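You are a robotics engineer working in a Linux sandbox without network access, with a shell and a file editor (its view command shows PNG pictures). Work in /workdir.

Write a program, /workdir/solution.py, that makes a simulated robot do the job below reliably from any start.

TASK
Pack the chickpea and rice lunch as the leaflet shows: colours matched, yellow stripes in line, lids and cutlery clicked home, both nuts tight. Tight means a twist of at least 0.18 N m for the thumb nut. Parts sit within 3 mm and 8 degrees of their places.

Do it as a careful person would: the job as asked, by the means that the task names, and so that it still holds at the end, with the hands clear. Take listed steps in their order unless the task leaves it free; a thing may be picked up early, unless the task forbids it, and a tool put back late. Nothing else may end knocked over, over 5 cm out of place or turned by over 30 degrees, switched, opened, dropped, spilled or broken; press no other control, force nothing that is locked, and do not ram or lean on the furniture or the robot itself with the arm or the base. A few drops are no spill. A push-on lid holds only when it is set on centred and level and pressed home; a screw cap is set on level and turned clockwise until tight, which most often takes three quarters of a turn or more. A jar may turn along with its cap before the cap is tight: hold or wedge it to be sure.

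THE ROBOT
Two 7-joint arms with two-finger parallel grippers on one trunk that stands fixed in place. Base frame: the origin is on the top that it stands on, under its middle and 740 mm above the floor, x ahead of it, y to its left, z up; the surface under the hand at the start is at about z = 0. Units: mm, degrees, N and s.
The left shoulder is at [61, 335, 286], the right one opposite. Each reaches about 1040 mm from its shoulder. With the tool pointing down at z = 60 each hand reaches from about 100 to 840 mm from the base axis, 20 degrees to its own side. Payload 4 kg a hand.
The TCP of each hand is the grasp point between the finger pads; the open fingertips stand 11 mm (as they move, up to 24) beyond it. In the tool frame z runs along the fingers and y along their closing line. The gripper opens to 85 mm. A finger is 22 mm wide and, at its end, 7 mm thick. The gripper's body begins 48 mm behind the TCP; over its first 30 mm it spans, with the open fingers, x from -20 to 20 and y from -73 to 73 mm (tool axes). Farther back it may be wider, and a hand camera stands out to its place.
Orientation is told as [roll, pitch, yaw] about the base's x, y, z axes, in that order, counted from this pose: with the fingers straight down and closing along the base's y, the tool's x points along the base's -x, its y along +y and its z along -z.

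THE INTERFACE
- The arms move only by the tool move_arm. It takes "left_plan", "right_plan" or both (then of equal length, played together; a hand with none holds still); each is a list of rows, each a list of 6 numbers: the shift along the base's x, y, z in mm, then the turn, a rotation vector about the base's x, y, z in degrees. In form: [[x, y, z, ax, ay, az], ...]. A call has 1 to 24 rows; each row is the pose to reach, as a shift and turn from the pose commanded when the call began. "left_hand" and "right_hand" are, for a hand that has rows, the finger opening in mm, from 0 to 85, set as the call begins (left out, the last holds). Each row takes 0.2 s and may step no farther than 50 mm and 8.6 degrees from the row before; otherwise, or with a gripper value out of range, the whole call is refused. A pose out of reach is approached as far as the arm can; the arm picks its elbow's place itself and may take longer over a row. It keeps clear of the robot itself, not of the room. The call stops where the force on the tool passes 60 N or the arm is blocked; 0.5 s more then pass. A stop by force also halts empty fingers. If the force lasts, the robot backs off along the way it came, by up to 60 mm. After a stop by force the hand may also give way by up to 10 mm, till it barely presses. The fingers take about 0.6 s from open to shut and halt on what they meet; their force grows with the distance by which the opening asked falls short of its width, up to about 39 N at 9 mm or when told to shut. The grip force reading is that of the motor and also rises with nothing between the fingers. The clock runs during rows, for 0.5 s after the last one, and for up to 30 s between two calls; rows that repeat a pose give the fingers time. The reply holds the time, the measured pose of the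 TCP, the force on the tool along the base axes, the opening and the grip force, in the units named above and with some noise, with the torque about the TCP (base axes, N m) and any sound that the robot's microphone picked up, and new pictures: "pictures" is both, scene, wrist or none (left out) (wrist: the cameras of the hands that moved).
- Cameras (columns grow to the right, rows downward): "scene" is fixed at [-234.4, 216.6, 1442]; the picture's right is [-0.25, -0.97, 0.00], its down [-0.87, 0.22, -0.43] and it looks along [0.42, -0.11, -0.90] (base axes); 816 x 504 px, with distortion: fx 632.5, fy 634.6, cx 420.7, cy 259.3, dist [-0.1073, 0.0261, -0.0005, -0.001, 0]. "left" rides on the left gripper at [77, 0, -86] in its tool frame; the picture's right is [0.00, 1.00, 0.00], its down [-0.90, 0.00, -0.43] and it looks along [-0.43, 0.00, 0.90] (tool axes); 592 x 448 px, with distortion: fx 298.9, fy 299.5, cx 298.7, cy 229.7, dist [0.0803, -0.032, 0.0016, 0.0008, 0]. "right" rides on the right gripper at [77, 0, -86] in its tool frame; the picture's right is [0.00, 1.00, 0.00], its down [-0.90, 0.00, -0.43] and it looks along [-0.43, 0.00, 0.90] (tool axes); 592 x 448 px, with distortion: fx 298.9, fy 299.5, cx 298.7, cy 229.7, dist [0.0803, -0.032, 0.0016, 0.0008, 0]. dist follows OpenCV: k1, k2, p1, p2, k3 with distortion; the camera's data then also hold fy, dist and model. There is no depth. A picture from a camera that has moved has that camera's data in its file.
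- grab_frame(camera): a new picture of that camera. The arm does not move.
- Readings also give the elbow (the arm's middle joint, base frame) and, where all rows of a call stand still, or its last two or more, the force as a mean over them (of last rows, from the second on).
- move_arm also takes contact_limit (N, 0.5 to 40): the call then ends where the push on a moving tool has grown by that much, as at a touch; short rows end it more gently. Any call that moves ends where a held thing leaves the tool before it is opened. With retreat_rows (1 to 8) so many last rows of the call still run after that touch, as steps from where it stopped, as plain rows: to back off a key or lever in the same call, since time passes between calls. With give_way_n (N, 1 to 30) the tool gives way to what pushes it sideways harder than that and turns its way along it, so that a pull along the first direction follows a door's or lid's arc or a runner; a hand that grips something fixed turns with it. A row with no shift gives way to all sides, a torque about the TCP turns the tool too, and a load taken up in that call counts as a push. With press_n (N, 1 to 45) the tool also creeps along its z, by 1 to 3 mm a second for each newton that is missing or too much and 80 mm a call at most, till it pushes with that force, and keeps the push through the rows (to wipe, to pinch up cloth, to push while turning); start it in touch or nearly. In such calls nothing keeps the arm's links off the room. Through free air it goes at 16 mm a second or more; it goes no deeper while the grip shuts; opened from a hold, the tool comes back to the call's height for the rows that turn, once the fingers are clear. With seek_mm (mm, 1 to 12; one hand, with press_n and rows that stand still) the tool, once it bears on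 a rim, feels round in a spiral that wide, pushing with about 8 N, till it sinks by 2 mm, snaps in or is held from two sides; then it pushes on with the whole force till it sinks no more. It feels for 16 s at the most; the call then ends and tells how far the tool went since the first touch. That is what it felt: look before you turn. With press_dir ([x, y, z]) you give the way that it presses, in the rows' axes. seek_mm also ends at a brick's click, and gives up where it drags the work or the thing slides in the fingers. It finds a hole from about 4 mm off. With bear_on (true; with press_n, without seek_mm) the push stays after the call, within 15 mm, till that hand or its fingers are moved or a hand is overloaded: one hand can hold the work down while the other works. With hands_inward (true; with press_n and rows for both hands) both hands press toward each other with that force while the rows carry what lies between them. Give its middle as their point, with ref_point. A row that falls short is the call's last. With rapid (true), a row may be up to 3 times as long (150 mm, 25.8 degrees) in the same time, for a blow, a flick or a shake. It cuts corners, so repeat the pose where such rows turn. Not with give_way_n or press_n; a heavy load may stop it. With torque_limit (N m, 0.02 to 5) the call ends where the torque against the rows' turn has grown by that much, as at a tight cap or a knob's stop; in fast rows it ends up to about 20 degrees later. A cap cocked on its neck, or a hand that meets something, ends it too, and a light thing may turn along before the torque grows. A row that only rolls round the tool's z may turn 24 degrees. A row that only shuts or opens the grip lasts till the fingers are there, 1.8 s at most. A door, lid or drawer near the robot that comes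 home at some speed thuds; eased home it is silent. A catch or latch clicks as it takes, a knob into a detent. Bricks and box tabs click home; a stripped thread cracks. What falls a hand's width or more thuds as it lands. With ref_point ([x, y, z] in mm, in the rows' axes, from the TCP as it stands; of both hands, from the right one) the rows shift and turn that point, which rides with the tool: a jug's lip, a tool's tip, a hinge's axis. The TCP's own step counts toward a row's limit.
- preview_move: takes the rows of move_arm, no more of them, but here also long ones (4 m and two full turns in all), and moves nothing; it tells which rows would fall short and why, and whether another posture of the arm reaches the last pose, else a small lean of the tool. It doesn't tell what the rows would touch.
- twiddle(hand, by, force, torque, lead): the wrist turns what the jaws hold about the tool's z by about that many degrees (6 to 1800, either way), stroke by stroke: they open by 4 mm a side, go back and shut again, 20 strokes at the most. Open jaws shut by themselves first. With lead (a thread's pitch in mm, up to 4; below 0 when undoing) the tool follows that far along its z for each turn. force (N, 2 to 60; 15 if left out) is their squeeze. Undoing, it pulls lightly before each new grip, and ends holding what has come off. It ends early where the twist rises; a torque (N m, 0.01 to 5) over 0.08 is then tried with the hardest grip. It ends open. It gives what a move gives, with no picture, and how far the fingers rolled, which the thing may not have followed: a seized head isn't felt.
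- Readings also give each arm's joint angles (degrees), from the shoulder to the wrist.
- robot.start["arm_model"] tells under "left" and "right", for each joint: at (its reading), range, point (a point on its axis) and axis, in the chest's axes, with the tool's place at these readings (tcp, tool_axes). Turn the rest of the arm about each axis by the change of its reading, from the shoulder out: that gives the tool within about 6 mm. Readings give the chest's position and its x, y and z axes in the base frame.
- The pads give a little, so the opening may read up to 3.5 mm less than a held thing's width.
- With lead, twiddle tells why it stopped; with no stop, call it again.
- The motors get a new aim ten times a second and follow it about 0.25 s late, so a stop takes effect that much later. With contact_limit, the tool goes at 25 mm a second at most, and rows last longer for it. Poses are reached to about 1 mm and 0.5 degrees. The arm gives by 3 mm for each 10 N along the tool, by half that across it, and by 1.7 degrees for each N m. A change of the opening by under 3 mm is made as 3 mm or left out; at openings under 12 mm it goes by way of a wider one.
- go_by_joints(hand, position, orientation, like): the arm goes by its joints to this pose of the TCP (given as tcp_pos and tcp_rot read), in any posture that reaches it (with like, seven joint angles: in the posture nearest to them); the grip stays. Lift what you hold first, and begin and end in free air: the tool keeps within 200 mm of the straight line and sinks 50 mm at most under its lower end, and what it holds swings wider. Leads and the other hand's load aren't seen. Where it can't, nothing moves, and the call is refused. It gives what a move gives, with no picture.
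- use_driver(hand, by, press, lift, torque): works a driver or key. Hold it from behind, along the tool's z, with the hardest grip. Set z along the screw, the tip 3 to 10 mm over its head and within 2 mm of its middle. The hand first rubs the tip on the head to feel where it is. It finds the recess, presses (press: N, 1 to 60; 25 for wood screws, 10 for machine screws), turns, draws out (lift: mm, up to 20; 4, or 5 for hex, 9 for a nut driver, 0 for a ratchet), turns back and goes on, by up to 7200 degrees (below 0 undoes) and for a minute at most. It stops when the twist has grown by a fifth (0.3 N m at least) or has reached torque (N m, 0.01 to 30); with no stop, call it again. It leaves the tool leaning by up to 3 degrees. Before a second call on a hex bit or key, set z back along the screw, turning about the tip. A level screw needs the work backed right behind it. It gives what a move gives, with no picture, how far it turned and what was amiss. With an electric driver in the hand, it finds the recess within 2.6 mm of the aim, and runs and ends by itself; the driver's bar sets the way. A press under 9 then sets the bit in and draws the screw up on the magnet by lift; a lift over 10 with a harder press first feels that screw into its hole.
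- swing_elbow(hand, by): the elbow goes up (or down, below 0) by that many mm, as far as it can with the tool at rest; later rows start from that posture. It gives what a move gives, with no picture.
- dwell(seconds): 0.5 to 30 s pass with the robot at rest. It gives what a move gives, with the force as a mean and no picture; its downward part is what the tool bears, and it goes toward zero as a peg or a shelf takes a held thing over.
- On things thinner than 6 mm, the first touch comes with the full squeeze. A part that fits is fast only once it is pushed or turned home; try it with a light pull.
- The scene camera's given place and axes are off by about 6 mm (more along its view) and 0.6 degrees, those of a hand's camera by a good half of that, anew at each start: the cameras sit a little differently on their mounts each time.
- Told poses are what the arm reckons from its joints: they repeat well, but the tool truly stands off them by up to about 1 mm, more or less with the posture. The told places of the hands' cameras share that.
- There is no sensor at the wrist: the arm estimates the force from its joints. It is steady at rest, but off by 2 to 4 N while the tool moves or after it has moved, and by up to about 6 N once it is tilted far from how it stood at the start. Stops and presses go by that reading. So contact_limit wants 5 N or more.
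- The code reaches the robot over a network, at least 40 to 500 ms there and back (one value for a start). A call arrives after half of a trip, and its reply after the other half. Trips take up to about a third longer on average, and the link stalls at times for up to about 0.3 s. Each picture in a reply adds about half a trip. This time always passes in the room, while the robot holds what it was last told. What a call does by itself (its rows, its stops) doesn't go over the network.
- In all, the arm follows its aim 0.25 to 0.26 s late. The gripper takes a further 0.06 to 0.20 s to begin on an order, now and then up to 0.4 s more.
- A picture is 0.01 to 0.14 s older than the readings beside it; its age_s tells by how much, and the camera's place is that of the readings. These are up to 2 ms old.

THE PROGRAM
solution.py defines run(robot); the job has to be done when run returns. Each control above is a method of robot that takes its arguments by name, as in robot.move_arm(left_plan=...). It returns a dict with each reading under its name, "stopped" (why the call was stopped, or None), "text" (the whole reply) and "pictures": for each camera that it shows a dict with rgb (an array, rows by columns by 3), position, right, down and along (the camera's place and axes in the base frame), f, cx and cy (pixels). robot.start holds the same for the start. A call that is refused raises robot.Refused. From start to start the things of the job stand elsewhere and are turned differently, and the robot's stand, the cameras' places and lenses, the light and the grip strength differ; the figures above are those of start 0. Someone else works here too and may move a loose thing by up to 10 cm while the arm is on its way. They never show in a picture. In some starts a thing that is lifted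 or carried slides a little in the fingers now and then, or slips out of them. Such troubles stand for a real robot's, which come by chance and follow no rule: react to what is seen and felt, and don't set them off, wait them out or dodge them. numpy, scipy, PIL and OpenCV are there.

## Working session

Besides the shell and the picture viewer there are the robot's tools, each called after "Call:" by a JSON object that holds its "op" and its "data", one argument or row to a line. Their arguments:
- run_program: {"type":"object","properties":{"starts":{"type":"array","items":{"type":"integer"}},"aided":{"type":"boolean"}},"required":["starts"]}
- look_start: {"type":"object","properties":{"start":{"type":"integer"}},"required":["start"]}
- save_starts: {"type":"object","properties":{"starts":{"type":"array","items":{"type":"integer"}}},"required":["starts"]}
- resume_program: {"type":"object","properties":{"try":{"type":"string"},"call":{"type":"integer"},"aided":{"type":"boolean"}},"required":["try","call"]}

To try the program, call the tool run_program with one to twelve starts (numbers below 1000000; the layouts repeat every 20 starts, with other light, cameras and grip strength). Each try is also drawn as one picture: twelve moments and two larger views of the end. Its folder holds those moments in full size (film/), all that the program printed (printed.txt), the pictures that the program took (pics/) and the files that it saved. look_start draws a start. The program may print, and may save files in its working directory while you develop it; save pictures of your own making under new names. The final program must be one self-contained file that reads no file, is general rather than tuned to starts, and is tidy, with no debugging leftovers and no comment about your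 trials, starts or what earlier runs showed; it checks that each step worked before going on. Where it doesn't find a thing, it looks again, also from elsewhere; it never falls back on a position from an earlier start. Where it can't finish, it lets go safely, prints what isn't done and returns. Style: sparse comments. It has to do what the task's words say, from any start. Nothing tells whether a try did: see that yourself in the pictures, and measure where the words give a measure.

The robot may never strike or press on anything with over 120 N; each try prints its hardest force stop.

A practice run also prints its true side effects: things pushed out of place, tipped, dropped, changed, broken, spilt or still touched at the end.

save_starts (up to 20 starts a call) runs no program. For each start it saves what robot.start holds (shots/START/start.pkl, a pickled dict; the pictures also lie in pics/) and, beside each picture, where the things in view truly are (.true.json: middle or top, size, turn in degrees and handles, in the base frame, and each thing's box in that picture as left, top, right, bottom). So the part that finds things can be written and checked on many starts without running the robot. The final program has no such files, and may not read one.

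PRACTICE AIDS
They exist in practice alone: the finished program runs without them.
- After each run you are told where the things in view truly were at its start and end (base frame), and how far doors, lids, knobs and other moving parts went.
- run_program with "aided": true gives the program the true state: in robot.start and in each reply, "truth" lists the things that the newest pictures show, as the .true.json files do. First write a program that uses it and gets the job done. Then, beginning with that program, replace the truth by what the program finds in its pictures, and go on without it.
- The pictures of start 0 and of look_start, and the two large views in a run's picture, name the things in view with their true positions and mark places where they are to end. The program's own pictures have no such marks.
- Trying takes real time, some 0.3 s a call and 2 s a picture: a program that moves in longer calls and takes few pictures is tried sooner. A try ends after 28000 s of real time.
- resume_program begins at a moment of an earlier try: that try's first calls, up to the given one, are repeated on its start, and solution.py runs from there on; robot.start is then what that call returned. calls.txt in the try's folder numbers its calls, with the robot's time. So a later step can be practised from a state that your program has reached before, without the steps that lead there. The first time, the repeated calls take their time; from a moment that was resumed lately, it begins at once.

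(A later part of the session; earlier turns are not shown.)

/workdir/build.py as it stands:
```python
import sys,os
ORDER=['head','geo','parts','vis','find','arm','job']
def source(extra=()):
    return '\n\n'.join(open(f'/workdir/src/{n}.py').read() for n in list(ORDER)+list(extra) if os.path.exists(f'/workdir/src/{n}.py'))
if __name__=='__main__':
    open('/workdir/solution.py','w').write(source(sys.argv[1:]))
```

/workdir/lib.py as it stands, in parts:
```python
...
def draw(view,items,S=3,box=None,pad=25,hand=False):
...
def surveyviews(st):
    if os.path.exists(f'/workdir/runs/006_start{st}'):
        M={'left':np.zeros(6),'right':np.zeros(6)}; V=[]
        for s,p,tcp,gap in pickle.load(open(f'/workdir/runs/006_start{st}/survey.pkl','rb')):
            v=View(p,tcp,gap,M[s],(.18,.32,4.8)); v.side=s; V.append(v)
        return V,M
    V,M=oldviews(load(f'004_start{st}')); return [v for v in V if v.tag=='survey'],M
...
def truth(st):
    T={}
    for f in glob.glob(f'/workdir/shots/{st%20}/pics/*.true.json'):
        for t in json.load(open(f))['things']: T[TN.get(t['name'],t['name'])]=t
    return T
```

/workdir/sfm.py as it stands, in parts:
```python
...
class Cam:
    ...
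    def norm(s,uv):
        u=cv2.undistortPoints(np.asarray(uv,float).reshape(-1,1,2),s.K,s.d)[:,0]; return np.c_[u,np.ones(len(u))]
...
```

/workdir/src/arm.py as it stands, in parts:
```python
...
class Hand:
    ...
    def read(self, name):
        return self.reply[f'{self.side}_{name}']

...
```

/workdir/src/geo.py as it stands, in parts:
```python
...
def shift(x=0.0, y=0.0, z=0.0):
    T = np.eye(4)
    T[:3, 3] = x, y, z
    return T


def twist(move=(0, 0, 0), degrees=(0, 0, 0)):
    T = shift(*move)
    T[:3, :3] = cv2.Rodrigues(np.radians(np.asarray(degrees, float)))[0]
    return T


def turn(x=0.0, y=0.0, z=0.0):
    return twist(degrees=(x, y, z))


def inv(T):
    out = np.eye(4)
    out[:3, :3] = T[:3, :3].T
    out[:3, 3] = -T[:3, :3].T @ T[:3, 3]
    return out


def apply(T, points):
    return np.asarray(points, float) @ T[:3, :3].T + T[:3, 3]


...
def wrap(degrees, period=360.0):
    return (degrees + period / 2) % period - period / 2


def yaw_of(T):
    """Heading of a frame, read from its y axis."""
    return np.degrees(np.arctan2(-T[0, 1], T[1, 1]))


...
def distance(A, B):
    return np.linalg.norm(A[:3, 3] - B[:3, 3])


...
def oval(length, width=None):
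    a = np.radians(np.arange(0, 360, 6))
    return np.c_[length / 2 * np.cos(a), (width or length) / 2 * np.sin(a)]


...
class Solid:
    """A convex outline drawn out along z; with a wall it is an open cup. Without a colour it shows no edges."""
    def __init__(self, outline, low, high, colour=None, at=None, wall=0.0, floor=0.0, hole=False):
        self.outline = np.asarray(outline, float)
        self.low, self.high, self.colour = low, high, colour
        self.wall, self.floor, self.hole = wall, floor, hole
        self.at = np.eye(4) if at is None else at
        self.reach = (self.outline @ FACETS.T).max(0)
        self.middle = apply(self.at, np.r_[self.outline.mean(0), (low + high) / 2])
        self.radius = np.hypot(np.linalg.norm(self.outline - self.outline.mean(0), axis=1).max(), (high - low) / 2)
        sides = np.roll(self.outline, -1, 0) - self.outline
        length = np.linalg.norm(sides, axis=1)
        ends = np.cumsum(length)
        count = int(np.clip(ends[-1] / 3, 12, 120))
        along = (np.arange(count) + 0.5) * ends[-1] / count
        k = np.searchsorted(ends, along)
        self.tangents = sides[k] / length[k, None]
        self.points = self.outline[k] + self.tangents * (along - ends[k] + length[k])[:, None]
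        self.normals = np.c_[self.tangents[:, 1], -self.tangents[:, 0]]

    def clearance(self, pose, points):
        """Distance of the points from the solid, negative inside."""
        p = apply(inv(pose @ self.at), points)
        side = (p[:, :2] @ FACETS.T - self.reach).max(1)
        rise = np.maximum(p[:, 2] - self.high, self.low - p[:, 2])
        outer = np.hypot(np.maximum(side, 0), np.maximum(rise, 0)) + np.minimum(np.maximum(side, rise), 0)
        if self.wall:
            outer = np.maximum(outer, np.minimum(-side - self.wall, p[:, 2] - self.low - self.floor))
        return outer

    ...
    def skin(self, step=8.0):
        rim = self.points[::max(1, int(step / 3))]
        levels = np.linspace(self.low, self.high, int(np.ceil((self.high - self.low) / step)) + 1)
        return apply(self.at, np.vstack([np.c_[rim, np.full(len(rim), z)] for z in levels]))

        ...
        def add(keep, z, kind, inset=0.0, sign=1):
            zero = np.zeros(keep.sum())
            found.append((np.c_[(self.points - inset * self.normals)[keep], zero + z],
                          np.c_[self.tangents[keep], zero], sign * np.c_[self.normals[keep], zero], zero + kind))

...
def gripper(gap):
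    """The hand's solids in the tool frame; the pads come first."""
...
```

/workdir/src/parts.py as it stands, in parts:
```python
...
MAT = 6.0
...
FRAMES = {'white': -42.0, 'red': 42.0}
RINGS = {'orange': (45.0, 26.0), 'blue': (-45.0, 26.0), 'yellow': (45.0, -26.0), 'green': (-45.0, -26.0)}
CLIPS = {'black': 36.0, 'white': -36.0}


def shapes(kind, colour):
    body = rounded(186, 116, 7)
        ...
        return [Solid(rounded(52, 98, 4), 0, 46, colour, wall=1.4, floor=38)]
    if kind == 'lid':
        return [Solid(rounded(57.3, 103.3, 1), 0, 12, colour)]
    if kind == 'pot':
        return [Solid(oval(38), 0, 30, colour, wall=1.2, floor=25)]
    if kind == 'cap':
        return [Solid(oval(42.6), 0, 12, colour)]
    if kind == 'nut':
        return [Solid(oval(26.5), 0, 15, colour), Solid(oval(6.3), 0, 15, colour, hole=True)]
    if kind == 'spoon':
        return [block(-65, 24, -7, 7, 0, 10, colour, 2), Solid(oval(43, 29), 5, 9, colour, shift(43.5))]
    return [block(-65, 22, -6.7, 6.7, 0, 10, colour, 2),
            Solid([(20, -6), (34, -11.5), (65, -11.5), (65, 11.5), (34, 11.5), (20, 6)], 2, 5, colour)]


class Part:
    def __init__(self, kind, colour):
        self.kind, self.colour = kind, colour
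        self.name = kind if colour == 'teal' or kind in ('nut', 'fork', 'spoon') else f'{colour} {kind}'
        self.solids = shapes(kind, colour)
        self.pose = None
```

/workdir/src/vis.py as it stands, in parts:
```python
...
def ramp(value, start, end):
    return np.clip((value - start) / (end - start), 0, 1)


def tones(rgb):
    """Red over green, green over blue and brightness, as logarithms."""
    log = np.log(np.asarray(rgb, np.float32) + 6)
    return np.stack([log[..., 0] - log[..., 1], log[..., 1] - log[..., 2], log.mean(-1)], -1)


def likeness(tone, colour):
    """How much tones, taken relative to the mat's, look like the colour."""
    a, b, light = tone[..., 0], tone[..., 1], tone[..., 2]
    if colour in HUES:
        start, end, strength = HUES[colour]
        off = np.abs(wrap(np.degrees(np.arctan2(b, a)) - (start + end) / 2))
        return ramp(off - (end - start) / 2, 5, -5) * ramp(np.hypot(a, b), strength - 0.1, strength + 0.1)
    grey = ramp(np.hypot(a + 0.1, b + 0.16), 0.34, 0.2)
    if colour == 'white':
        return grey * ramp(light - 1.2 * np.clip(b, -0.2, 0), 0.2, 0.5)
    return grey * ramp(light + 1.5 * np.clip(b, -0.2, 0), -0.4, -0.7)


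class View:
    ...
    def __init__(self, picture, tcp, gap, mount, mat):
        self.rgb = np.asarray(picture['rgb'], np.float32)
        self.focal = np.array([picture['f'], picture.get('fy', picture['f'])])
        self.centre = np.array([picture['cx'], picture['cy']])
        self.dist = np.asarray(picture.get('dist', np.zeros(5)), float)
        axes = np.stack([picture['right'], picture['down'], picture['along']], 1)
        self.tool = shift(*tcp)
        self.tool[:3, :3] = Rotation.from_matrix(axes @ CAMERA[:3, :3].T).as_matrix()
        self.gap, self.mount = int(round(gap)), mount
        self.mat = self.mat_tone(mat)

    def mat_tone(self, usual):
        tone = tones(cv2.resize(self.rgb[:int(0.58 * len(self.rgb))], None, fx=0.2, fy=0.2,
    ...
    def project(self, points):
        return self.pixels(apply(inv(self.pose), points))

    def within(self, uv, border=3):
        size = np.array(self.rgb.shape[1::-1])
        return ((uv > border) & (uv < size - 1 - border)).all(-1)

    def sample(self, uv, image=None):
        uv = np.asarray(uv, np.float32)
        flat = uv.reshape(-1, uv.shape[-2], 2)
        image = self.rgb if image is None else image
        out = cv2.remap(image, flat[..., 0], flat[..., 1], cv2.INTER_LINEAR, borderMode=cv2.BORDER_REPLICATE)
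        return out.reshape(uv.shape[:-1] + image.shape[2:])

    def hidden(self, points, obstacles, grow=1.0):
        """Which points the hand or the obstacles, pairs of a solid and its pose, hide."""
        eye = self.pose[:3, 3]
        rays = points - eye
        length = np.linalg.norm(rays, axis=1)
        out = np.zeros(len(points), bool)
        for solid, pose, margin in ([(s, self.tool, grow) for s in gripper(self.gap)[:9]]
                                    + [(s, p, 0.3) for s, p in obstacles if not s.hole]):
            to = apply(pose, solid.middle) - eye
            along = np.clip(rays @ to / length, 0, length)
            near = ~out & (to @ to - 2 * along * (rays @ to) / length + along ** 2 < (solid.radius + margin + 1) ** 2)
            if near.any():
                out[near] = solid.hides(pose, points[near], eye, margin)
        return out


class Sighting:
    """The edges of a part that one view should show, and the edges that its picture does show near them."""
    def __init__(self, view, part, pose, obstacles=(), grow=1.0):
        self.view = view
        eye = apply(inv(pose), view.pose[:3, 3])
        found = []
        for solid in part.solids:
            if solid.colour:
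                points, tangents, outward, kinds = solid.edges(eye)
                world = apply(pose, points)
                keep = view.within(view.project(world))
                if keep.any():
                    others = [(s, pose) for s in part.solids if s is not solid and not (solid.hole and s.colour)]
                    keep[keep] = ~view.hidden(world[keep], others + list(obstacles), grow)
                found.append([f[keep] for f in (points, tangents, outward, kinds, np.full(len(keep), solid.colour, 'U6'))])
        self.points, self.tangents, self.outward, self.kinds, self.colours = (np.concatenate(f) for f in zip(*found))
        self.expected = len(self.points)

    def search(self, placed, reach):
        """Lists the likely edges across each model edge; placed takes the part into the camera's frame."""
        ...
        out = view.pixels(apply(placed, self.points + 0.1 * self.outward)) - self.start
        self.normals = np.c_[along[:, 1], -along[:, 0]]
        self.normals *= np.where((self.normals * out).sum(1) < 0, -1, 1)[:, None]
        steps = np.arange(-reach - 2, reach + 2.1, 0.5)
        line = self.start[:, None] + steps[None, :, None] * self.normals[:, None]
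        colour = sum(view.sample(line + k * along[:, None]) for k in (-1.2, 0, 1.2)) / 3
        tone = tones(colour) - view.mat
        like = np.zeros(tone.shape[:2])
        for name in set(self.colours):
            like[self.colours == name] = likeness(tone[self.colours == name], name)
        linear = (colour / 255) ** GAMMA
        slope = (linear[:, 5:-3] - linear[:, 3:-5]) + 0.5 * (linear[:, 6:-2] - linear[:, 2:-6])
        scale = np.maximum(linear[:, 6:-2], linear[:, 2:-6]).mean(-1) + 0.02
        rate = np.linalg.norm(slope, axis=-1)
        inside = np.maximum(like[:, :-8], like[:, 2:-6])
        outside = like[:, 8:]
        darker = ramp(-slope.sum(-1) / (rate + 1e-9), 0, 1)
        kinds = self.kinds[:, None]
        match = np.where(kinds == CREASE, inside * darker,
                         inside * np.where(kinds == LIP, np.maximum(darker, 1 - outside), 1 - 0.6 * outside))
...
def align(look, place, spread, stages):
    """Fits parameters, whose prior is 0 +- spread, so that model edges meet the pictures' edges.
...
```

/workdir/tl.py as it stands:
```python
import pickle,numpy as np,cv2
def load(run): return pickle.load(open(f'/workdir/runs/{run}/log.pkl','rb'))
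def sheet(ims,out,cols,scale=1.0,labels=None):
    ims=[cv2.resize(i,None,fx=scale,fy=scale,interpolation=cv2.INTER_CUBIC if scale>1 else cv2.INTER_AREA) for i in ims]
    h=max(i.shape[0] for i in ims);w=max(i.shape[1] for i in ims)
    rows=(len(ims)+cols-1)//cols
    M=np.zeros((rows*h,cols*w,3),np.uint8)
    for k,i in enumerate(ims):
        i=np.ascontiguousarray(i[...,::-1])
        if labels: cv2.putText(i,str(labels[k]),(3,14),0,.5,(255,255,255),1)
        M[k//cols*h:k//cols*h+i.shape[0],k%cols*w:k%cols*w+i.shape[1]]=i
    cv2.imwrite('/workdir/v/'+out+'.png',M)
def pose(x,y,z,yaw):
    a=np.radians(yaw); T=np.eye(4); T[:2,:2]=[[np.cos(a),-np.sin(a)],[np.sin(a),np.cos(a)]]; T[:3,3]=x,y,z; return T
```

```bash
cd /workdir; python3 - <<'EOF'
s=open('src/vis.py').read()
s=s.replace('''        self.mat = self.mat_tone(mat)
''','''        self.mat = self.mat_tone(mat)
        self.masks = {}
''')
s=s.replace('''    def hidden(self, points''','''    def mask(self, colour):
        """An image of how much each pixel looks like the colour, or is clear of the hand."""
        if colour not in self.masks:
            if colour == 'clear':
                image = np.ones(self.rgb.shape[:2], np.float32)
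                for solid in gripper(self.gap)[:9]:
                    hull = cv2.convexHull(np.round(self.project(apply(self.tool, solid.skin()))).astype(np.int32))
                    cv2.fillConvexPoly(image, hull, 0)
                image = cv2.erode(image, np.ones((17, 17)))
            elif colour == 'grain':
                light = tones(self.rgb)[..., 2]
                detail = np.abs(cv2.GaussianBlur(light, (0, 0), 0.7) - cv2.GaussianBlur(light, (0, 0), 2))
                detail = cv2.medianBlur(cv2.blur(detail, (3, 3)), 5)
                usual = np.median(detail)
                tone = tones(cv2.blur(self.rgb, (5, 5))) - self.mat
                image = ramp(detail, 1.5 * usual + 0.004, 2.5 * usual + 0.012) * ramp(np.hypot(tone[..., 0], tone[..., 1]), 0.3, 0.2)
            else:
                image = likeness(tones(cv2.GaussianBlur(self.rgb, (0, 0), 0.7)) - self.mat, colour)
            self.masks[colour] = image.astype(np.float32)
        return self.masks[colour]

    def clear(self, uv):
        return self.within(uv) * self.sample(uv, self.mask('clear'))

    def hidden(self, points''')
s=s.replace('''    grey = ramp(np.hypot(a + 0.1''','''    if colour == 'mat':
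        return ramp(np.hypot(a, b), 0.11, 0.06) * ramp(np.abs(light + 0.2), 0.6, 0.45)
    if colour == 'wood':
        return ramp(a, 0.06, 0.12) * ramp(np.hypot(a - 0.15, b - 0.05), 0.25, 0.18)
    if colour == 'paper':
        return ramp(np.hypot(a + 0.05, b + 0.1), 0.25, 0.18) * ramp(light, 0.15, 0.3)
    grey = ramp(np.hypot(a + 0.1''')
s=s.replace('''others = [(s, pose) for s in part.solids if s is not solid and not (solid.hole and s.colour)]''','''others = [(s, pose) for s in part.solids if s is not solid and not (solid.hole and s.at is solid.at)]''')
open('src/vis.py','w').write(s)
s=open('src/parts.py').read()
s=s.replace('''        return [Solid(oval(26.5), 0, 15, colour), Solid(oval(6.3), 0, 15, colour, hole=True)]''','''        at = np.eye(4)
        return [Solid(oval(size), 0, 15, colour, at, hole=size < 10) for size in (26.5, 6.3)]''')
s=s.replace('''        self.pose = None
''','''        self.height = self.solids[0].high
        self.period = {'tub': 180, 'lid': 180, 'pot': 0, 'cap': 0, 'nut': 0}.get(kind, 360)
        self.looks = CONTENTS.get(self.name, (colour,))
        self.skin = np.vstack([s.skin() for s in self.solids if not s.hole])
        self.radius = np.linalg.norm(self.skin[:, :2], axis=1).max()
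        self.pose = None


def kit():
    return ([Part(kind, 'teal') for kind in ('deep', 'shallow', 'cover')]
            + [Part(kind, colour) for kind in ('lid', 'tub') for colour in FRAMES]
            + [Part(kind, colour) for kind in ('cap', 'pot') for colour in RINGS]
            + [Part('spoon', 'white'), Part('fork', 'black'), Part('nut', 'black'), Part('nut', 'black')])
''')
s=s.replace('''CLIPS = {'black': 36.0, 'white': -36.0}
''','''CLIPS = {'black': 36.0, 'white': -36.0}
CONTENTS = {'red tub': ('red', 'orange'), 'white tub': ('grain',), 'orange pot': ('orange', 'red'),
            'blue pot': ('blue', 'white'), 'yellow pot': ('yellow', 'white')}
''')
open('src/parts.py','w').write(s)
EOF
cat > src/find.py <<'EOF'
# ---------------------------------------------------------------- finding things

CELL = 2.0
TABLE = (90.0, 720.0, -480.0, 780.0)
FLAT = (8, 8, 0.3, 0.1, 0.1, 8)
FREE = (8, 8, 4, 8, 8, 8)


class Chart:
    """A top-down map, drawn from several views."""

    def __init__(self, views, bounds=TABLE):
        self.views, self.corner = views, np.array(bounds[::2])
        self.x, self.y = np.meshgrid(np.arange(*bounds[:2], CELL), np.arange(*bounds[2:], CELL), indexing='ij')
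        self.layers = {}

    def layer(self, z):
        if z not in self.layers:
            points = np.stack([self.x, self.y, np.full_like(self.x, z)], -1)
            self.layers[z] = []
            for view in self.views:
                uv = view.project(points).astype(np.float32)
                sight = view.pose[:3, 3] - points
                steep = sight[..., 2] / np.linalg.norm(sight, axis=-1)
                self.layers[z].append((uv, (view.clear(uv) * steep ** 4).astype(np.float32)))
        return self.layers[z]

    def map(self, colours, levels):
        """Where the views show one of the colours at all these heights."""
        total, weights = np.zeros(self.x.shape, np.float32), np.full(self.x.shape, 1e-3, np.float32)
        for k, view in enumerate(self.views):
            image = np.minimum(sum(view.mask(c) for c in colours), 1)
            weight = np.min([self.layer(z)[k][1] for z in levels], 0)
            total += weight * np.min([view.sample(self.layer(z)[k][0], image) for z in levels], 0)
            weights += weight
        return total / weights

    def cells(self, points):
        index = np.round((np.asarray(points)[..., :2] - self.corner) / CELL).astype(int)
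        return tuple(np.moveaxis(np.clip(index, 0, np.array(self.x.shape) - 1), -1, 0))

    def footprint(self, part, pose, grow=0.0):
        image = np.zeros(self.x.shape, np.uint8)
        hull = cv2.convexHull(np.stack(self.cells(apply(pose, part.skin))[::-1], 1).astype(np.int32))
        cv2.fillConvexPoly(image, hull, 1)
        if grow:
            cv2.polylines(image, [hull], True, 1, int(2 * grow / CELL))
        return image > 0

    def candidates(self, part, taken, count=4):
        """Poses where the map looks most like the part."""
        levels = [MAT + part.height - 4] + [MAT + 3] * (part.height > 20 and part.looks != ('grain',))
        image = self.map(part.looks, levels) * ~taken
        half = int(part.radius / CELL) + 7
        yaws = np.arange(0, 180 if part.colour == 'teal' else max(part.period, 1), 600 / max(part.radius, 60))
        scores = []
        for yaw in yaws:
            shape = np.zeros((2 * half + 1, 2 * half + 1), np.uint8)
            for solid in part.solids:
                corners = apply(turn(z=yaw) @ solid.at, np.c_[solid.outline, np.zeros(len(solid.outline))])
                cv2.fillConvexPoly(shape, np.round(16 * (corners[:, 1::-1] / CELL + half)).astype(np.int32), 1, shift=4)
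            band = cv2.dilate(shape, cv2.getStructuringElement(cv2.MORPH_ELLIPSE, (9, 9))) - shape
            scores.append(cv2.filter2D(image, -1, shape / shape.sum() - band / band.sum(), borderType=cv2.BORDER_CONSTANT))
        scores = np.array(scores)
        best, found = scores.max(0), []
        while len(found) < count and best.max() > 0.15:
            cell = np.unravel_index(best.argmax(), best.shape)
            pose = shift(self.x[cell], self.y[cell], MAT) @ turn(z=yaws[scores[:, cell[0], cell[1]].argmax()])
            found.append((best[cell], pose))
            best[np.hypot(self.x - pose[0, 3], self.y - pose[1, 3]) < max(0.8 * part.radius, 25)] = 0
        return found


def fit(part, views, guess, spread, stages, obstacles=()):
    """The part's pose that suits the views best, and how well the pictures bear it out."""
    middle = shift(z=part.height / 2)
    cameras = [inv(v.pose) for v in views]

    def pose(x):
        return guess @ middle @ twist(x[:3], x[3:]) @ inv(middle)

    x, support, count = align(lambda x: [Sighting(v, part, pose(x), obstacles) for v in views],
                              lambda x: [c @ pose(x) for c in cameras], spread, stages)
    return pose(x), support * ramp(count, 0, 15)


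def best_views(views, part, pose, obstacles, count=3):
    """The views of one hand that show most of the part."""
    points = apply(pose, part.skin[::len(part.skin) // 24])
    merits = []
    for view in views:
        shown = view.clear(view.project(points)[None])[0] * ~view.hidden(points, obstacles)
        merits.append(shown.mean() ** 2 / distance(view.pose, pose))
    order = np.argsort(merits)[::-1]
    first = views[order[0]]
    return [views[k] for k in order if views[k].mount is first.mount and merits[k] >= 0.5 * merits[order[0]]][:count]


def marks(part, views, pose):
    """How well the coloured marks on a tier or the cover agree with the pose."""
    total = 0.0
    for solid in part.solids:
        if solid.colour not in (None, 'teal'):
            points = apply(pose @ solid.at, np.c_[solid.points - 1.3 * solid.normals, np.full(len(solid.points), solid.high)])
            total += sum(v.sample(v.project(points)[None], v.mask(solid.colour)).mean() for v in views)
    return total
EOF
cat > t3.py <<'EOF'
from lib import *
import sys
for st in map(int,sys.argv[1:]):
    V,M=surveyviews(st); T=truth(st); t0=time.time()
    C=Chart(V); out=[]
    taken=np.zeros(C.x.shape,bool); taken[(C.x>(T['deep']['centre'][0]+85))&(C.y<T['deep']['centre'][1]+30)]=1
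    for p in kit()[:-1]:
        cs=C.candidates(p,taken); s=''
        for sc,pose in cs:
            vs=best_views(V,p,pose,[])
            q,sup=fit(p,vs,pose,FREE if p.colour!='teal' else FLAT,(4,2,1))
            ok=p.name in T and np.hypot(*(apply(q,(0,0,p.height/2))[:2]-T[p.name]['centre'][:2]))<12
            s+=f" {'*' if ok else ''}{sc:.2f}/{sup:.2f}"
        out.append(f'{p.name}{"" if p.name in T else "?"}:{s}')
    print(st,f'{time.time()-t0:.1f}s',' | '.join(out))
EOF
python3 t3.py 0 3 13 15
```

```text
0 6.2s deep: 0.65/0.13 *0.62/0.39 0.60/0.12 0.21/0.16 | shallow: 0.71/0.16 *0.64/0.43 0.44/0.22 0.22/0.06 | cover: *0.78/0.47 0.43/0.13 0.42/0.11 0.36/0.11 | white lid: *0.85/0.99 0.33/0.41 0.30/0.33 0.29/0.13 | red lid: *0.70/0.92 0.30/0.34 0.29/0.47 0.27/0.37 | white tub: *0.49/0.71 0.31/0.13 0.27/0.09 0.26/0.03 | red tub: *0.64/0.74 0.57/0.40 0.30/0.33 0.26/0.31 | orange cap: *0.65/0.91 0.50/0.52 0.30/0.36 0.23/0.33 | blue cap: *0.79/0.87 0.53/0.54 0.17/0.20 | yellow cap: *0.63/0.93 0.32/0.39 0.15/0.12 | green cap: *0.87/0.96 0.74/0.57 | orange pot: *0.55/0.71 0.54/0.41 0.43/0.05 0.37/0.05 | blue pot: *0.79/0.73 0.67/0.49 0.55/0.06 0.43/0.17 | yellow pot: 0.55/0.05 0.43/0.42 0.43/0.05 0.40/0.06 | green pot: *0.89/0.70 0.74/0.49 | spoon: *0.66/0.74 0.40/0.25 0.33/0.22 0.32/0.18 | fork?: 0.62/0.81 0.35/0.38 0.34/0.38 0.29/0.25 | nut?: 0.75/0.88 0.75/0.77 0.44/0.44 0.40/0.34
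3 6.1s deep: 0.68/0.11 *0.58/0.38 0.56/0.15 0.22/0.13 | shallow: 0.73/0.17 *0.63/0.74 0.41/0.13 0.28/0.06 | cover: *0.81/0.47 0.42/0.16 0.42/0.14 0.41/0.13 | white lid: *0.90/0.75 0.35/0.31 0.35/0.27 0.34/0.27 | red lid: *0.71/0.91 0.44/0.53 0.27/0.36 0.27/0.30 | white tub: *0.48/0.69 0.36/0.28 0.31/0.17 0.28/0.05 | red tub: *0.52/0.75 0.47/0.36 0.26/0.06 0.22/0.04 | orange cap: *0.71/0.89 0.50/0.65 0.23/0.21 0.23/0.49 | blue cap: *0.81/0.94 0.34/0.39 | yellow cap: *0.75/0.93 0.21/0.37 | green cap: *0.86/0.92 0.75/0.56 | orange pot: 0.78/0.47 *0.54/0.80 0.38/0.05 0.37/0.05 | blue pot: *0.85/0.51 0.80/0.47 0.46/0.07 0.44/0.12 | yellow pot: 0.76/0.39 0.50/0.10 0.46/0.07 0.44/0.04 | green pot: *0.89/0.74 0.82/0.72 | spoon: *0.76/0.74 0.46/0.46 0.43/0.25 0.35/0.23 | fork?: 0.63/0.79 0.49/0.38 0.43/0.40 0.37/0.37 | nut?: 0.79/0.90 0.69/0.78 0.48/0.50 0.38/0.26
13 6.1s deep: 0.68/0.11 0.58/0.15 *0.57/0.36 0.21/0.07 | shallow: 0.72/0.16 *0.60/0.61 0.42/0.07 0.35/0.08 | cover: *0.82/0.43 0.45/0.16 0.42/0.12 0.37/0.12 | white lid: *0.80/0.77 0.33/0.33 0.31/0.28 0.29/0.27 | red lid: *0.70/0.78 0.40/0.42 0.27/0.37 0.26/0.32 | white tub: *0.48/0.48 0.31/0.21 0.31/0.06 0.28/0.03 | red tub: *0.64/0.68 0.50/0.29 0.28/0.27 0.25/0.31 | orange cap: *0.65/0.78 0.61/0.55 0.22/0.21 0.16/0.19 | blue cap: *0.84/0.88 0.49/0.43 | yellow cap: *0.68/0.85 0.32/0.46 | green cap: *0.80/0.92 0.75/0.51 | orange pot: 0.72/0.47 *0.69/0.60 0.39/0.05 0.39/0.05 | blue pot: *0.86/0.59 0.76/0.44 0.43/0.05 0.43/0.06 | yellow pot: 0.69/0.48 0.43/0.05 0.43/0.06 0.38/0.10 | green pot: 0.84/0.49 *0.77/0.88 | spoon: *0.62/0.68 0.44/0.29 0.36/0.22 0.33/0.29 | fork?: 0.72/0.90 0.43/0.39 0.41/0.37 0.36/0.35 | nut?: 0.71/0.78 0.69/0.96 0.57/0.50 0.47/0.23
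15 6.2s deep: 0.63/0.18 *0.63/0.29 0.62/0.13 0.22/0.08 | shallow: 0.67/0.16 *0.56/0.39 0.43/0.29 0.24/0.06 | cover: *0.84/0.41 0.46/0.25 0.42/0.26 0.38/0.15 | white lid: *0.87/0.81 0.35/0.38 0.32/0.40 0.29/0.12 | red lid: *0.74/0.94 0.43/0.30 0.29/0.36 0.28/0.35 | white tub: 0.45/0.19 *0.40/0.60 0.28/0.05 0.28/0.05 | red tub: 0.65/0.41 *0.48/0.80 0.25/0.15 0.25/0.18 | orange cap: *0.75/0.91 0.56/0.61 0.39/0.46 0.37/0.51 | blue cap: *0.79/0.91 0.47/0.42 | yellow cap: *0.72/0.90 0.58/0.61 0.15/0.13 | green cap: *0.78/0.91 0.73/0.62 | orange pot: 0.63/0.42 *0.56/0.57 0.40/0.05 0.39/0.16 | blue pot: *0.80/0.51 0.63/0.50 0.62/0.08 0.43/0.03 | yellow pot: 0.65/0.48 0.62/0.08 0.43/0.03 0.39/0.05 | green pot: *0.80/0.68 0.76/0.49 | spoon: *0.83/0.90 0.42/0.26 0.39/0.29 0.37/0.29 | fork?: 0.75/0.85 0.42/0.41 0.38/0.34 0.30/0.31 | nut?: 0.71/0.91 0.65/0.81 0.58/0.60 0.56/0.28
```

```bash
cd /workdir; python3 - <<'EOF'
s=open('src/vis.py').read()
s=s.replace('''    if colour == 'mat':''','''    if colour == 'cream':
        return ramp(light, 0.25, 0.45) * ramp(a, 0.15, 0.05)
    if colour == 'mat':''')
s=s.replace('''        self.expected = len(self.points)
''','''        self.expected = len(self.points)
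        self.also = {part.colour: [c for c in part.looks if c != 'grain']}
''')
s=s.replace('''        for name in set(self.colours):
            like[self.colours == name] = likeness(tone[self.colours == name], name)
''','''        for name in set(self.colours):
            rows = self.colours == name
            like[rows] = np.max([likeness(tone[rows], c) for c in {name, *self.also.get(name, ())}], 0)
''')
open('src/vis.py','w').write(s)
s=open('src/geo.py').read()
s=s.replace('''            if self.wall:
                add(lean > 0''','''            if self.wall > pixel:
                add(lean > 0''')
open('src/geo.py','w').write(s)
s=open('src/parts.py').read()
s=s.replace("'blue pot': ('blue', 'white'), 'yellow pot': ('yellow', 'white')","'blue pot': ('blue', 'cream'), 'yellow pot': ('yellow', 'cream')")
open('src/parts.py','w').write(s)
EOF
cat >> src/find.py <<'EOF'


def search(chart, wanted, known, taken):
    """Gives poses to those wanted parts that the chart's views show; the surest go first."""
    obstacles = [(s, p.pose) for p in known for s in p.solids[:1]]
    taken = taken.copy()
    for part in known:
        taken |= chart.footprint(part, part.pose)
    offers = []
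    for part in wanted:
        for score, guess in chart.candidates(part, taken):
            views = best_views(chart.views, part, guess, obstacles)
            if part.colour == 'teal':
                pose = fit(part, views, guess, FLAT, (6, 3), obstacles)[0]
                pose = max((pose, pose @ turn(z=180)), key=lambda p: marks(part, views, p))
                pose, support = fit(part, views, pose, FLAT, (3, 1.5), obstacles)
                support += 0.2
            else:
                pose, support = fit(part, views, guess, FREE, (4, 2, 1), obstacles)
            if support > 0.45 and support + score > 0.85:
                offers.append((support + 0.3 * score, part, pose))
    found = []
    for merit, part, pose in sorted(offers, key=lambda offer: -offer[0]):
        shape = chart.footprint(part, pose)
        if part not in found and taken[shape].mean() < 0.3:
            part.pose, part.merit = pose, merit
            taken |= shape
            found.append(part)
    return found


class Ground:
    """The mat, the bare table and the leaflet, as the first survey shows them."""

    def __init__(self, chart):
        self.chart = chart
        self.mat = cv2.medianBlur(chart.map(('mat',), (MAT,)), 5) > 0.4
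        self.bare = cv2.medianBlur(chart.map(('wood',), (MAT,)), 5) > 0.6
        self.leaflet, self.behind = [], np.zeros(chart.x.shape, bool)
        paper = cv2.morphologyEx(np.uint8(chart.map(('paper',), (MAT,)) > 0.4), cv2.MORPH_CLOSE, np.ones((5, 5)))
        count, labels, stats, _ = cv2.connectedComponentsWithStats(paper)
        widest = 1 + stats[1:, cv2.CC_STAT_WIDTH].argmax() if count > 1 else 0
        if widest and stats[widest, cv2.CC_STAT_WIDTH] * CELL > 250:
            sheet = labels == widest
            foot = np.percentile(np.where(sheet, chart.x, np.inf).min(0)[sheet.any(0)], 30)
            edge = chart.y[sheet & (np.abs(chart.x - foot - 6) < 7)]
            left, right = edge.max(), min(edge.min(), edge.max() - 420)
            profile = [(foot, 0), (foot + 200, 0), (foot + 200, 290), (foot + 90, 290)]
            self.leaflet = [(Solid(profile, -left, -right, at=turn(x=90)), np.eye(4))]
            self.behind = (chart.x > foot) & (chart.y < left + 0.5 * (chart.x - foot))
            self.foot = foot, left, right

    def level(self, points):
        return np.where(self.bare[self.chart.cells(points)], 0, MAT)
EOF
cat > t4.py <<'EOF'
from lib import *
import sys
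ims=[]
for st in map(int,sys.argv[1:]):
    V,M=surveyviews(st); T=truth(st); t0=time.time()
    C=Chart(V); G=Ground(C); K=kit(); known=[]
    for grp in (K[:3],K[3:],K):
        known+=search(C,[p for p in grp if p.pose is None],known,G.behind)
    bad=[]
    for p in K:
        if p.pose is None: bad.append('MISS '+p.name); continue
        if p.name in T and p.name!='nut':
            t=T[p.name]; e=np.hypot(*(apply(p.pose,(0,0,p.height/2))[:2]-t['centre'][:2])); dy=wrap(yaw_of(p.pose)-t['yaw'],p.period) if p.period else 0
            if e>9 or abs(dy)>5: bad.append(f'{p.name} e{e:.0f} y{dy:.0f}')
        if p.merit<0.75: bad.append(f'({p.name} {p.merit:.2f})')
    print(st,f'{time.time()-t0:.1f}s',np.round(getattr(G,'foot',0)),bad)
    im=np.stack([G.mat*90+G.bare*160,G.mat*90+G.bare*60,G.behind*160],-1).astype(np.uint8)
    for p in known: im[C.footprint(p,p.pose)]+=np.array([0,100,90],np.uint8)
    ims.append(im[::-1,::-1])
    pickle.dump(([(p.name,p.pose) for p in K]),open(f'v/found{st}.pkl','wb'))
sheet(ims,'a'+sys.argv[1],4,0.7)
EOF
python3 t4.py 0 1 2 3 4 5 6 7 8 9 > /tmp/a.txt & python3 t4.py 10 11 12 13 14 15 16 17 18 19; wait; cat /tmp/a.txt; python3 -c "
import cv2,numpy as np
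cv2.imwrite('v/a.png',np.vstack([cv2.imread('v/a0.png'),cv2.imread('v/a10.png')]))"
```

```text
10 7.8s [ 568.  194. -226.] []
11 7.6s [ 516.   96. -334.] ['MISS white tub']
12 7.4s [ 572.  154. -272.] ['(white tub 0.68)', '(nut 0.74)']
13 7.5s [ 566.  148. -272.] ['MISS white tub']
14 7.5s [ 570.  158. -276.] ['MISS white tub']
15 7.4s [ 568.   44. -378.] ['MISS white tub']
16 7.3s [ 566.   94. -332.] ['(white tub 0.72)']
17 7.5s [ 566.  184. -244.] ['(white tub 0.70)']
18 7.2s [ 566.  156. -272.] []
19 6.8s [ 562.   98. -330.] []
0 7.7s [ 568.   50. -378.] []
1 7.0s [ 564.  154. -268.] ['(white tub 0.61)']
2 7.4s [ 564.  152. -272.] ['MISS white tub', '(yellow pot 0.68)']
3 7.1s [ 568.  152. -276.] ['(yellow pot 0.68)']
4 7.3s [ 558.  150. -276.] ['(white tub 0.72)']
5 7.2s [ 568.  154. -272.] ['(white tub 0.71)']
6 7.7s [ 512.  218. -216.] ['MISS white tub']
7 7.5s [ 568.  156. -274.] ['(white tub 0.73)']
8 7.4s [ 570.  190. -240.] ['MISS white tub']
9 7.3s [ 564.  156. -270.] ['MISS white tub']
```

View /workdir/v/a.png

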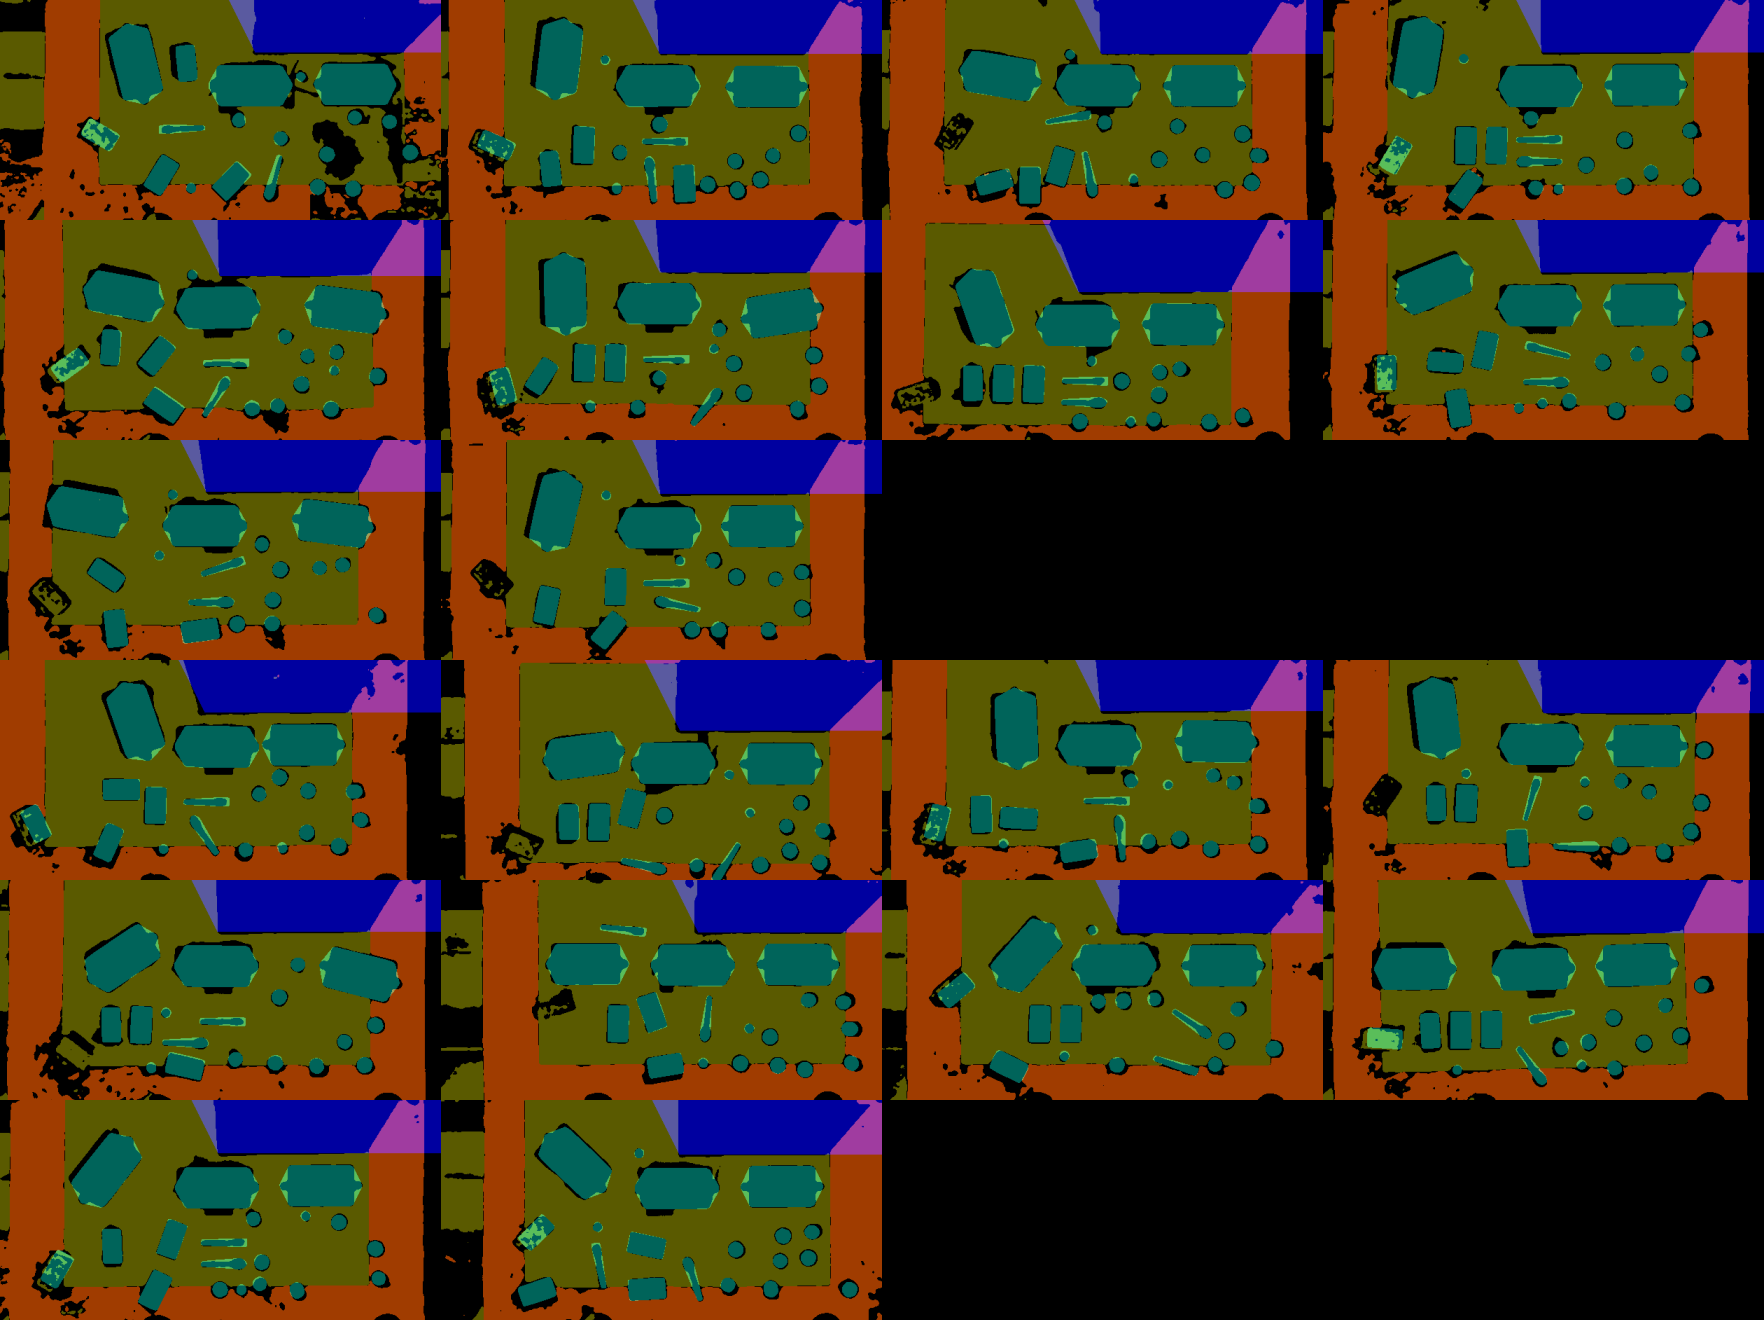

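```bash
cd /workdir; cat > t5.py <<'EOF'
from lib import *
import sys
ims=[]; lab=[]
for st in (2,6,8,9,11,13,14,15):
    V,M=surveyviews(st); T=truth(st); p=Part('tub','white')
    t=T.get('white tub',{'centre':[275,621,29],'yaw':134}); g=shift(*t['centre'][:2],t['centre'][2]-23)@turn(z=t['yaw'])
    vs=best_views(V,p,g,[]); q,sup=fit(p,vs,g,FREE,(4,2,1))
    C=Chart(V); cs=C.candidates(p,Ground(C).behind)
    print(st,len(vs),round(sup,2),[(round(s,2),round(np.hypot(*(c[:2,3]-g[:2,3])))) for s,c in cs])
    v=vs[0]; u=v.project(apply(g,(0,0,30))); b=np.r_[u-55,u+55].astype(int).clip(0)
    ims+= [cv2.resize(v.rgb[b[1]:b[3],b[0]:b[2]].astype(np.uint8),None,fx=3,fy=3,interpolation=cv2.INTER_CUBIC),draw(v,[(p,q,[])],3,b)]
sheet(ims,'a',4)
EOF
python3 t5.py
```

```text
2 3 0.56 [(np.float32(0.39), 34), (np.float32(0.39), 412), (np.float32(0.39), 28), (np.float32(0.32), 380)]
6 3 0.42 [(np.float32(0.43), 9), (np.float32(0.36), 487), (np.float32(0.35), 443), (np.float32(0.32), 476)]
8 3 0.36 [(np.float32(0.43), 32), (np.float32(0.36), 27), (np.float32(0.33), 423), (np.float32(0.31), 468)]
9 3 0.42 [(np.float32(0.42), 7), (np.float32(0.36), 39), (np.float32(0.32), 546), (np.float32(0.25), 872)]
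11 3 0.42 [(np.float32(0.42), 368), (np.float32(0.4), 33), (np.float32(0.39), 21), (np.float32(0.33), 323)]
13 3 0.38 [(np.float32(0.48), 7), (np.float32(0.31), 41), (np.float32(0.31), 578), (np.float32(0.28), 434)]
14 3 0.47 [(np.float32(0.46), 9), (np.float32(0.38), 38), (np.float32(0.31), 449), (np.float32(0.28), 336)]
15 3 0.63 [(np.float32(0.45), 36), (np.float32(0.4), 12), (np.float32(0.28), 267), (np.float32(0.28), 296)]
```

View /workdir/v/a.png

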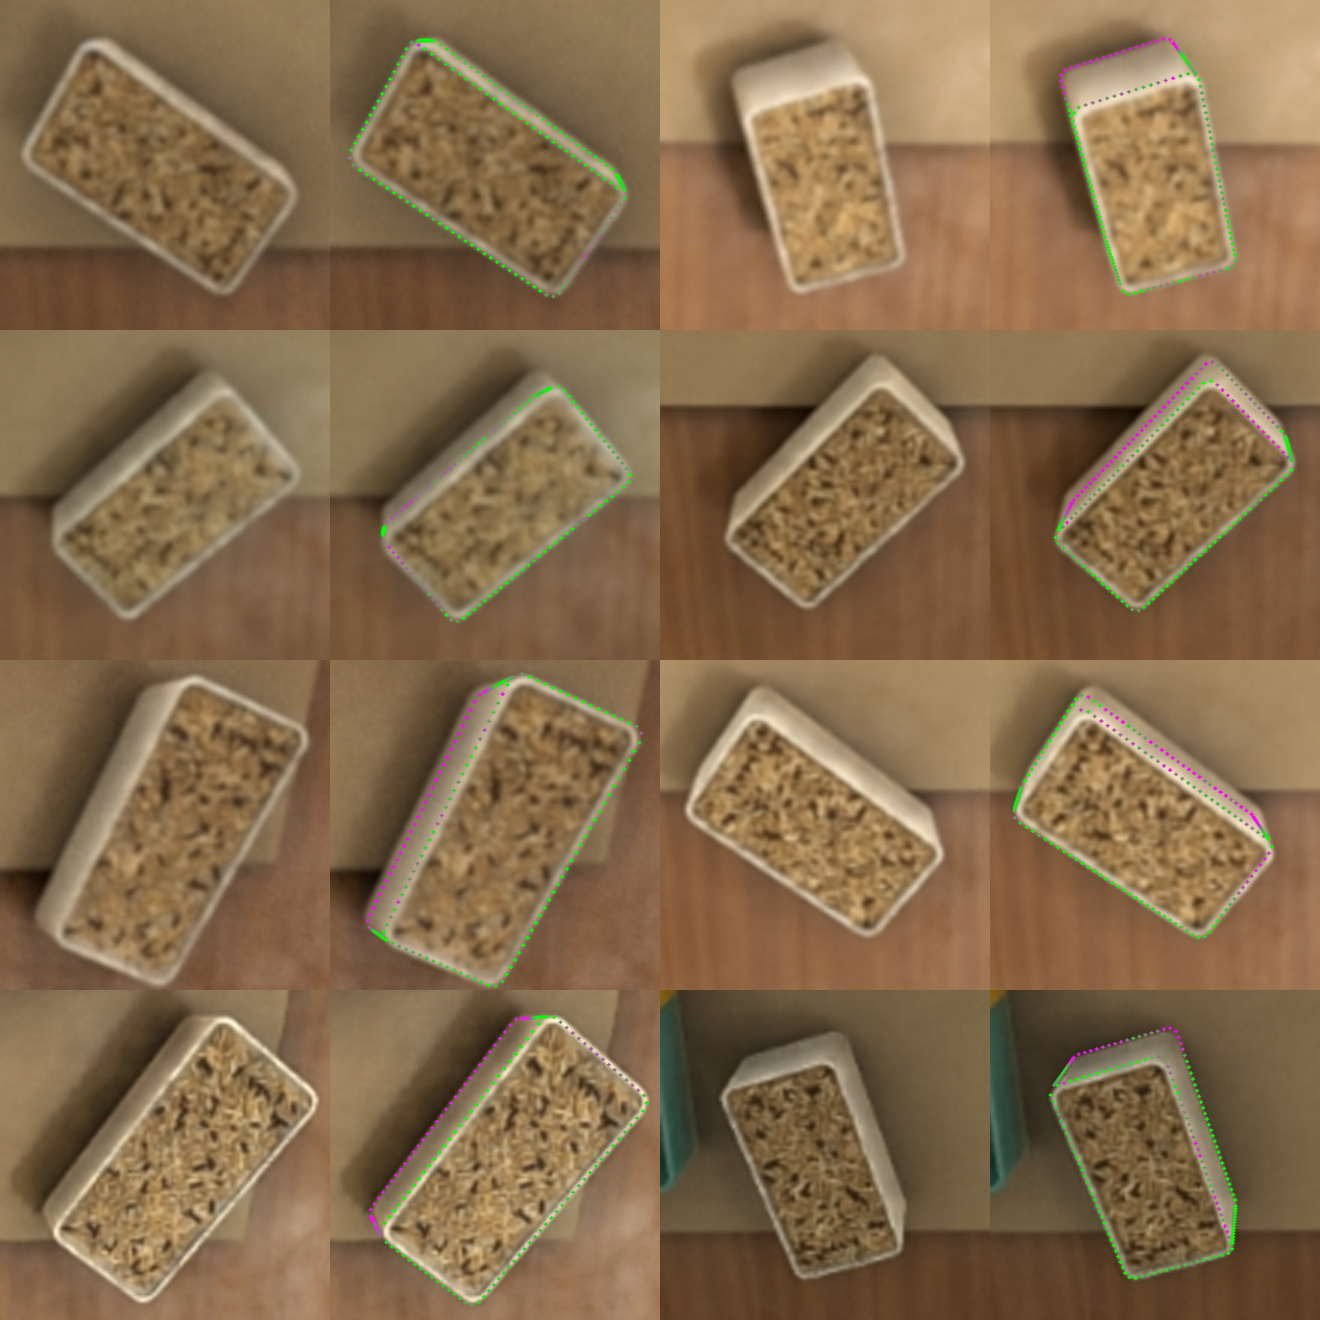

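```bash
cd /workdir; cat > t6.py <<'EOF'
from lib import *
ims=[]
for st in (2,6,8,9,11,13,14,15,0,3,16,19):
    V,M=surveyviews(st); T=truth(st); p=Part('tub','white')
    t=T.get('white tub',{'centre':[275,621,29],'yaw':134}); g=shift(*t['centre'][:2],t['centre'][2]-23)@turn(z=t['yaw'])
    v=best_views(V,p,g,[])[0]
    light=cv2.GaussianBlur(tones(v.rgb)[...,2],(0,0),1.0)
    gx,gy=np.gradient(light); a,b,c=(cv2.GaussianBlur(k,(0,0),2.5) for k in (gx*gx,gx*gy,gy*gy))
    lam=np.sqrt(np.maximum((a+c)/2-np.hypot((a-c)/2,b),0))
    pts=apply(g,np.c_[np.random.uniform(-18,18,200),np.random.uniform(-40,40,200),np.full(200,42)]); u=v.project(pts)[None]
    tone=tones(cv2.blur(v.rgb,(5,5)))-v.mat
    print(st,np.percentile(lam[:250],[50,80]).round(4)*100,np.percentile(v.sample(u,lam),[5,50]).round(4)*100,np.percentile(v.sample(u,tone)[0],[10,90],0).T.ravel())
    ims.append(np.repeat((lam*8000).clip(0,255).astype(np.uint8)[:300,:,None],3,2))
sheet(ims,'a',3,0.8)
EOF
python3 t6.py
```

```text
2 [0.4 0.7] [2.31 3.3 ] [ 0.03  0.07  0.06  0.12 -0.23 -0.01]
6 [0.3  0.77] [1.88 2.83] [ 0.02  0.06  0.03  0.1  -0.15  0.06]
8 [0.35 0.83] [2.03 3.23] [ 0.01  0.05  0.03  0.09 -0.21  0.02]
9 [0.34 0.71] [2.83 4.46] [ 0.03  0.07  0.06  0.12 -0.26 -0.05]
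11 [0.49 0.79] [2.1  3.76] [ 0.    0.04  0.02  0.09 -0.14  0.09]
13 [0.34 0.77] [3.02 4.4 ] [ 0.03  0.07  0.06  0.13 -0.24 -0.04]
14 [0.42 0.87] [2.63 4.91] [-0.01  0.03 -0.02  0.04 -0.11  0.13]
15 [0.36 0.78] [3.12 5.21] [ 0.03  0.07  0.06  0.13 -0.19  0.01]
0 [0.48 0.78] [3.71 5.38] [ 0.02  0.07  0.04  0.11 -0.21  0.03]
3 [0.44 0.83] [2.84 4.82] [ 0.02  0.05  0.02  0.1  -0.22 -0.02]
16 [0.49 0.77] [2.43 3.96] [ 0.01  0.06  0.03  0.11 -0.21  0.04]
19 [0.66 1.1 ] [4.21 6.22] [ 0.02  0.06  0.05  0.12 -0.21  0.04]
```

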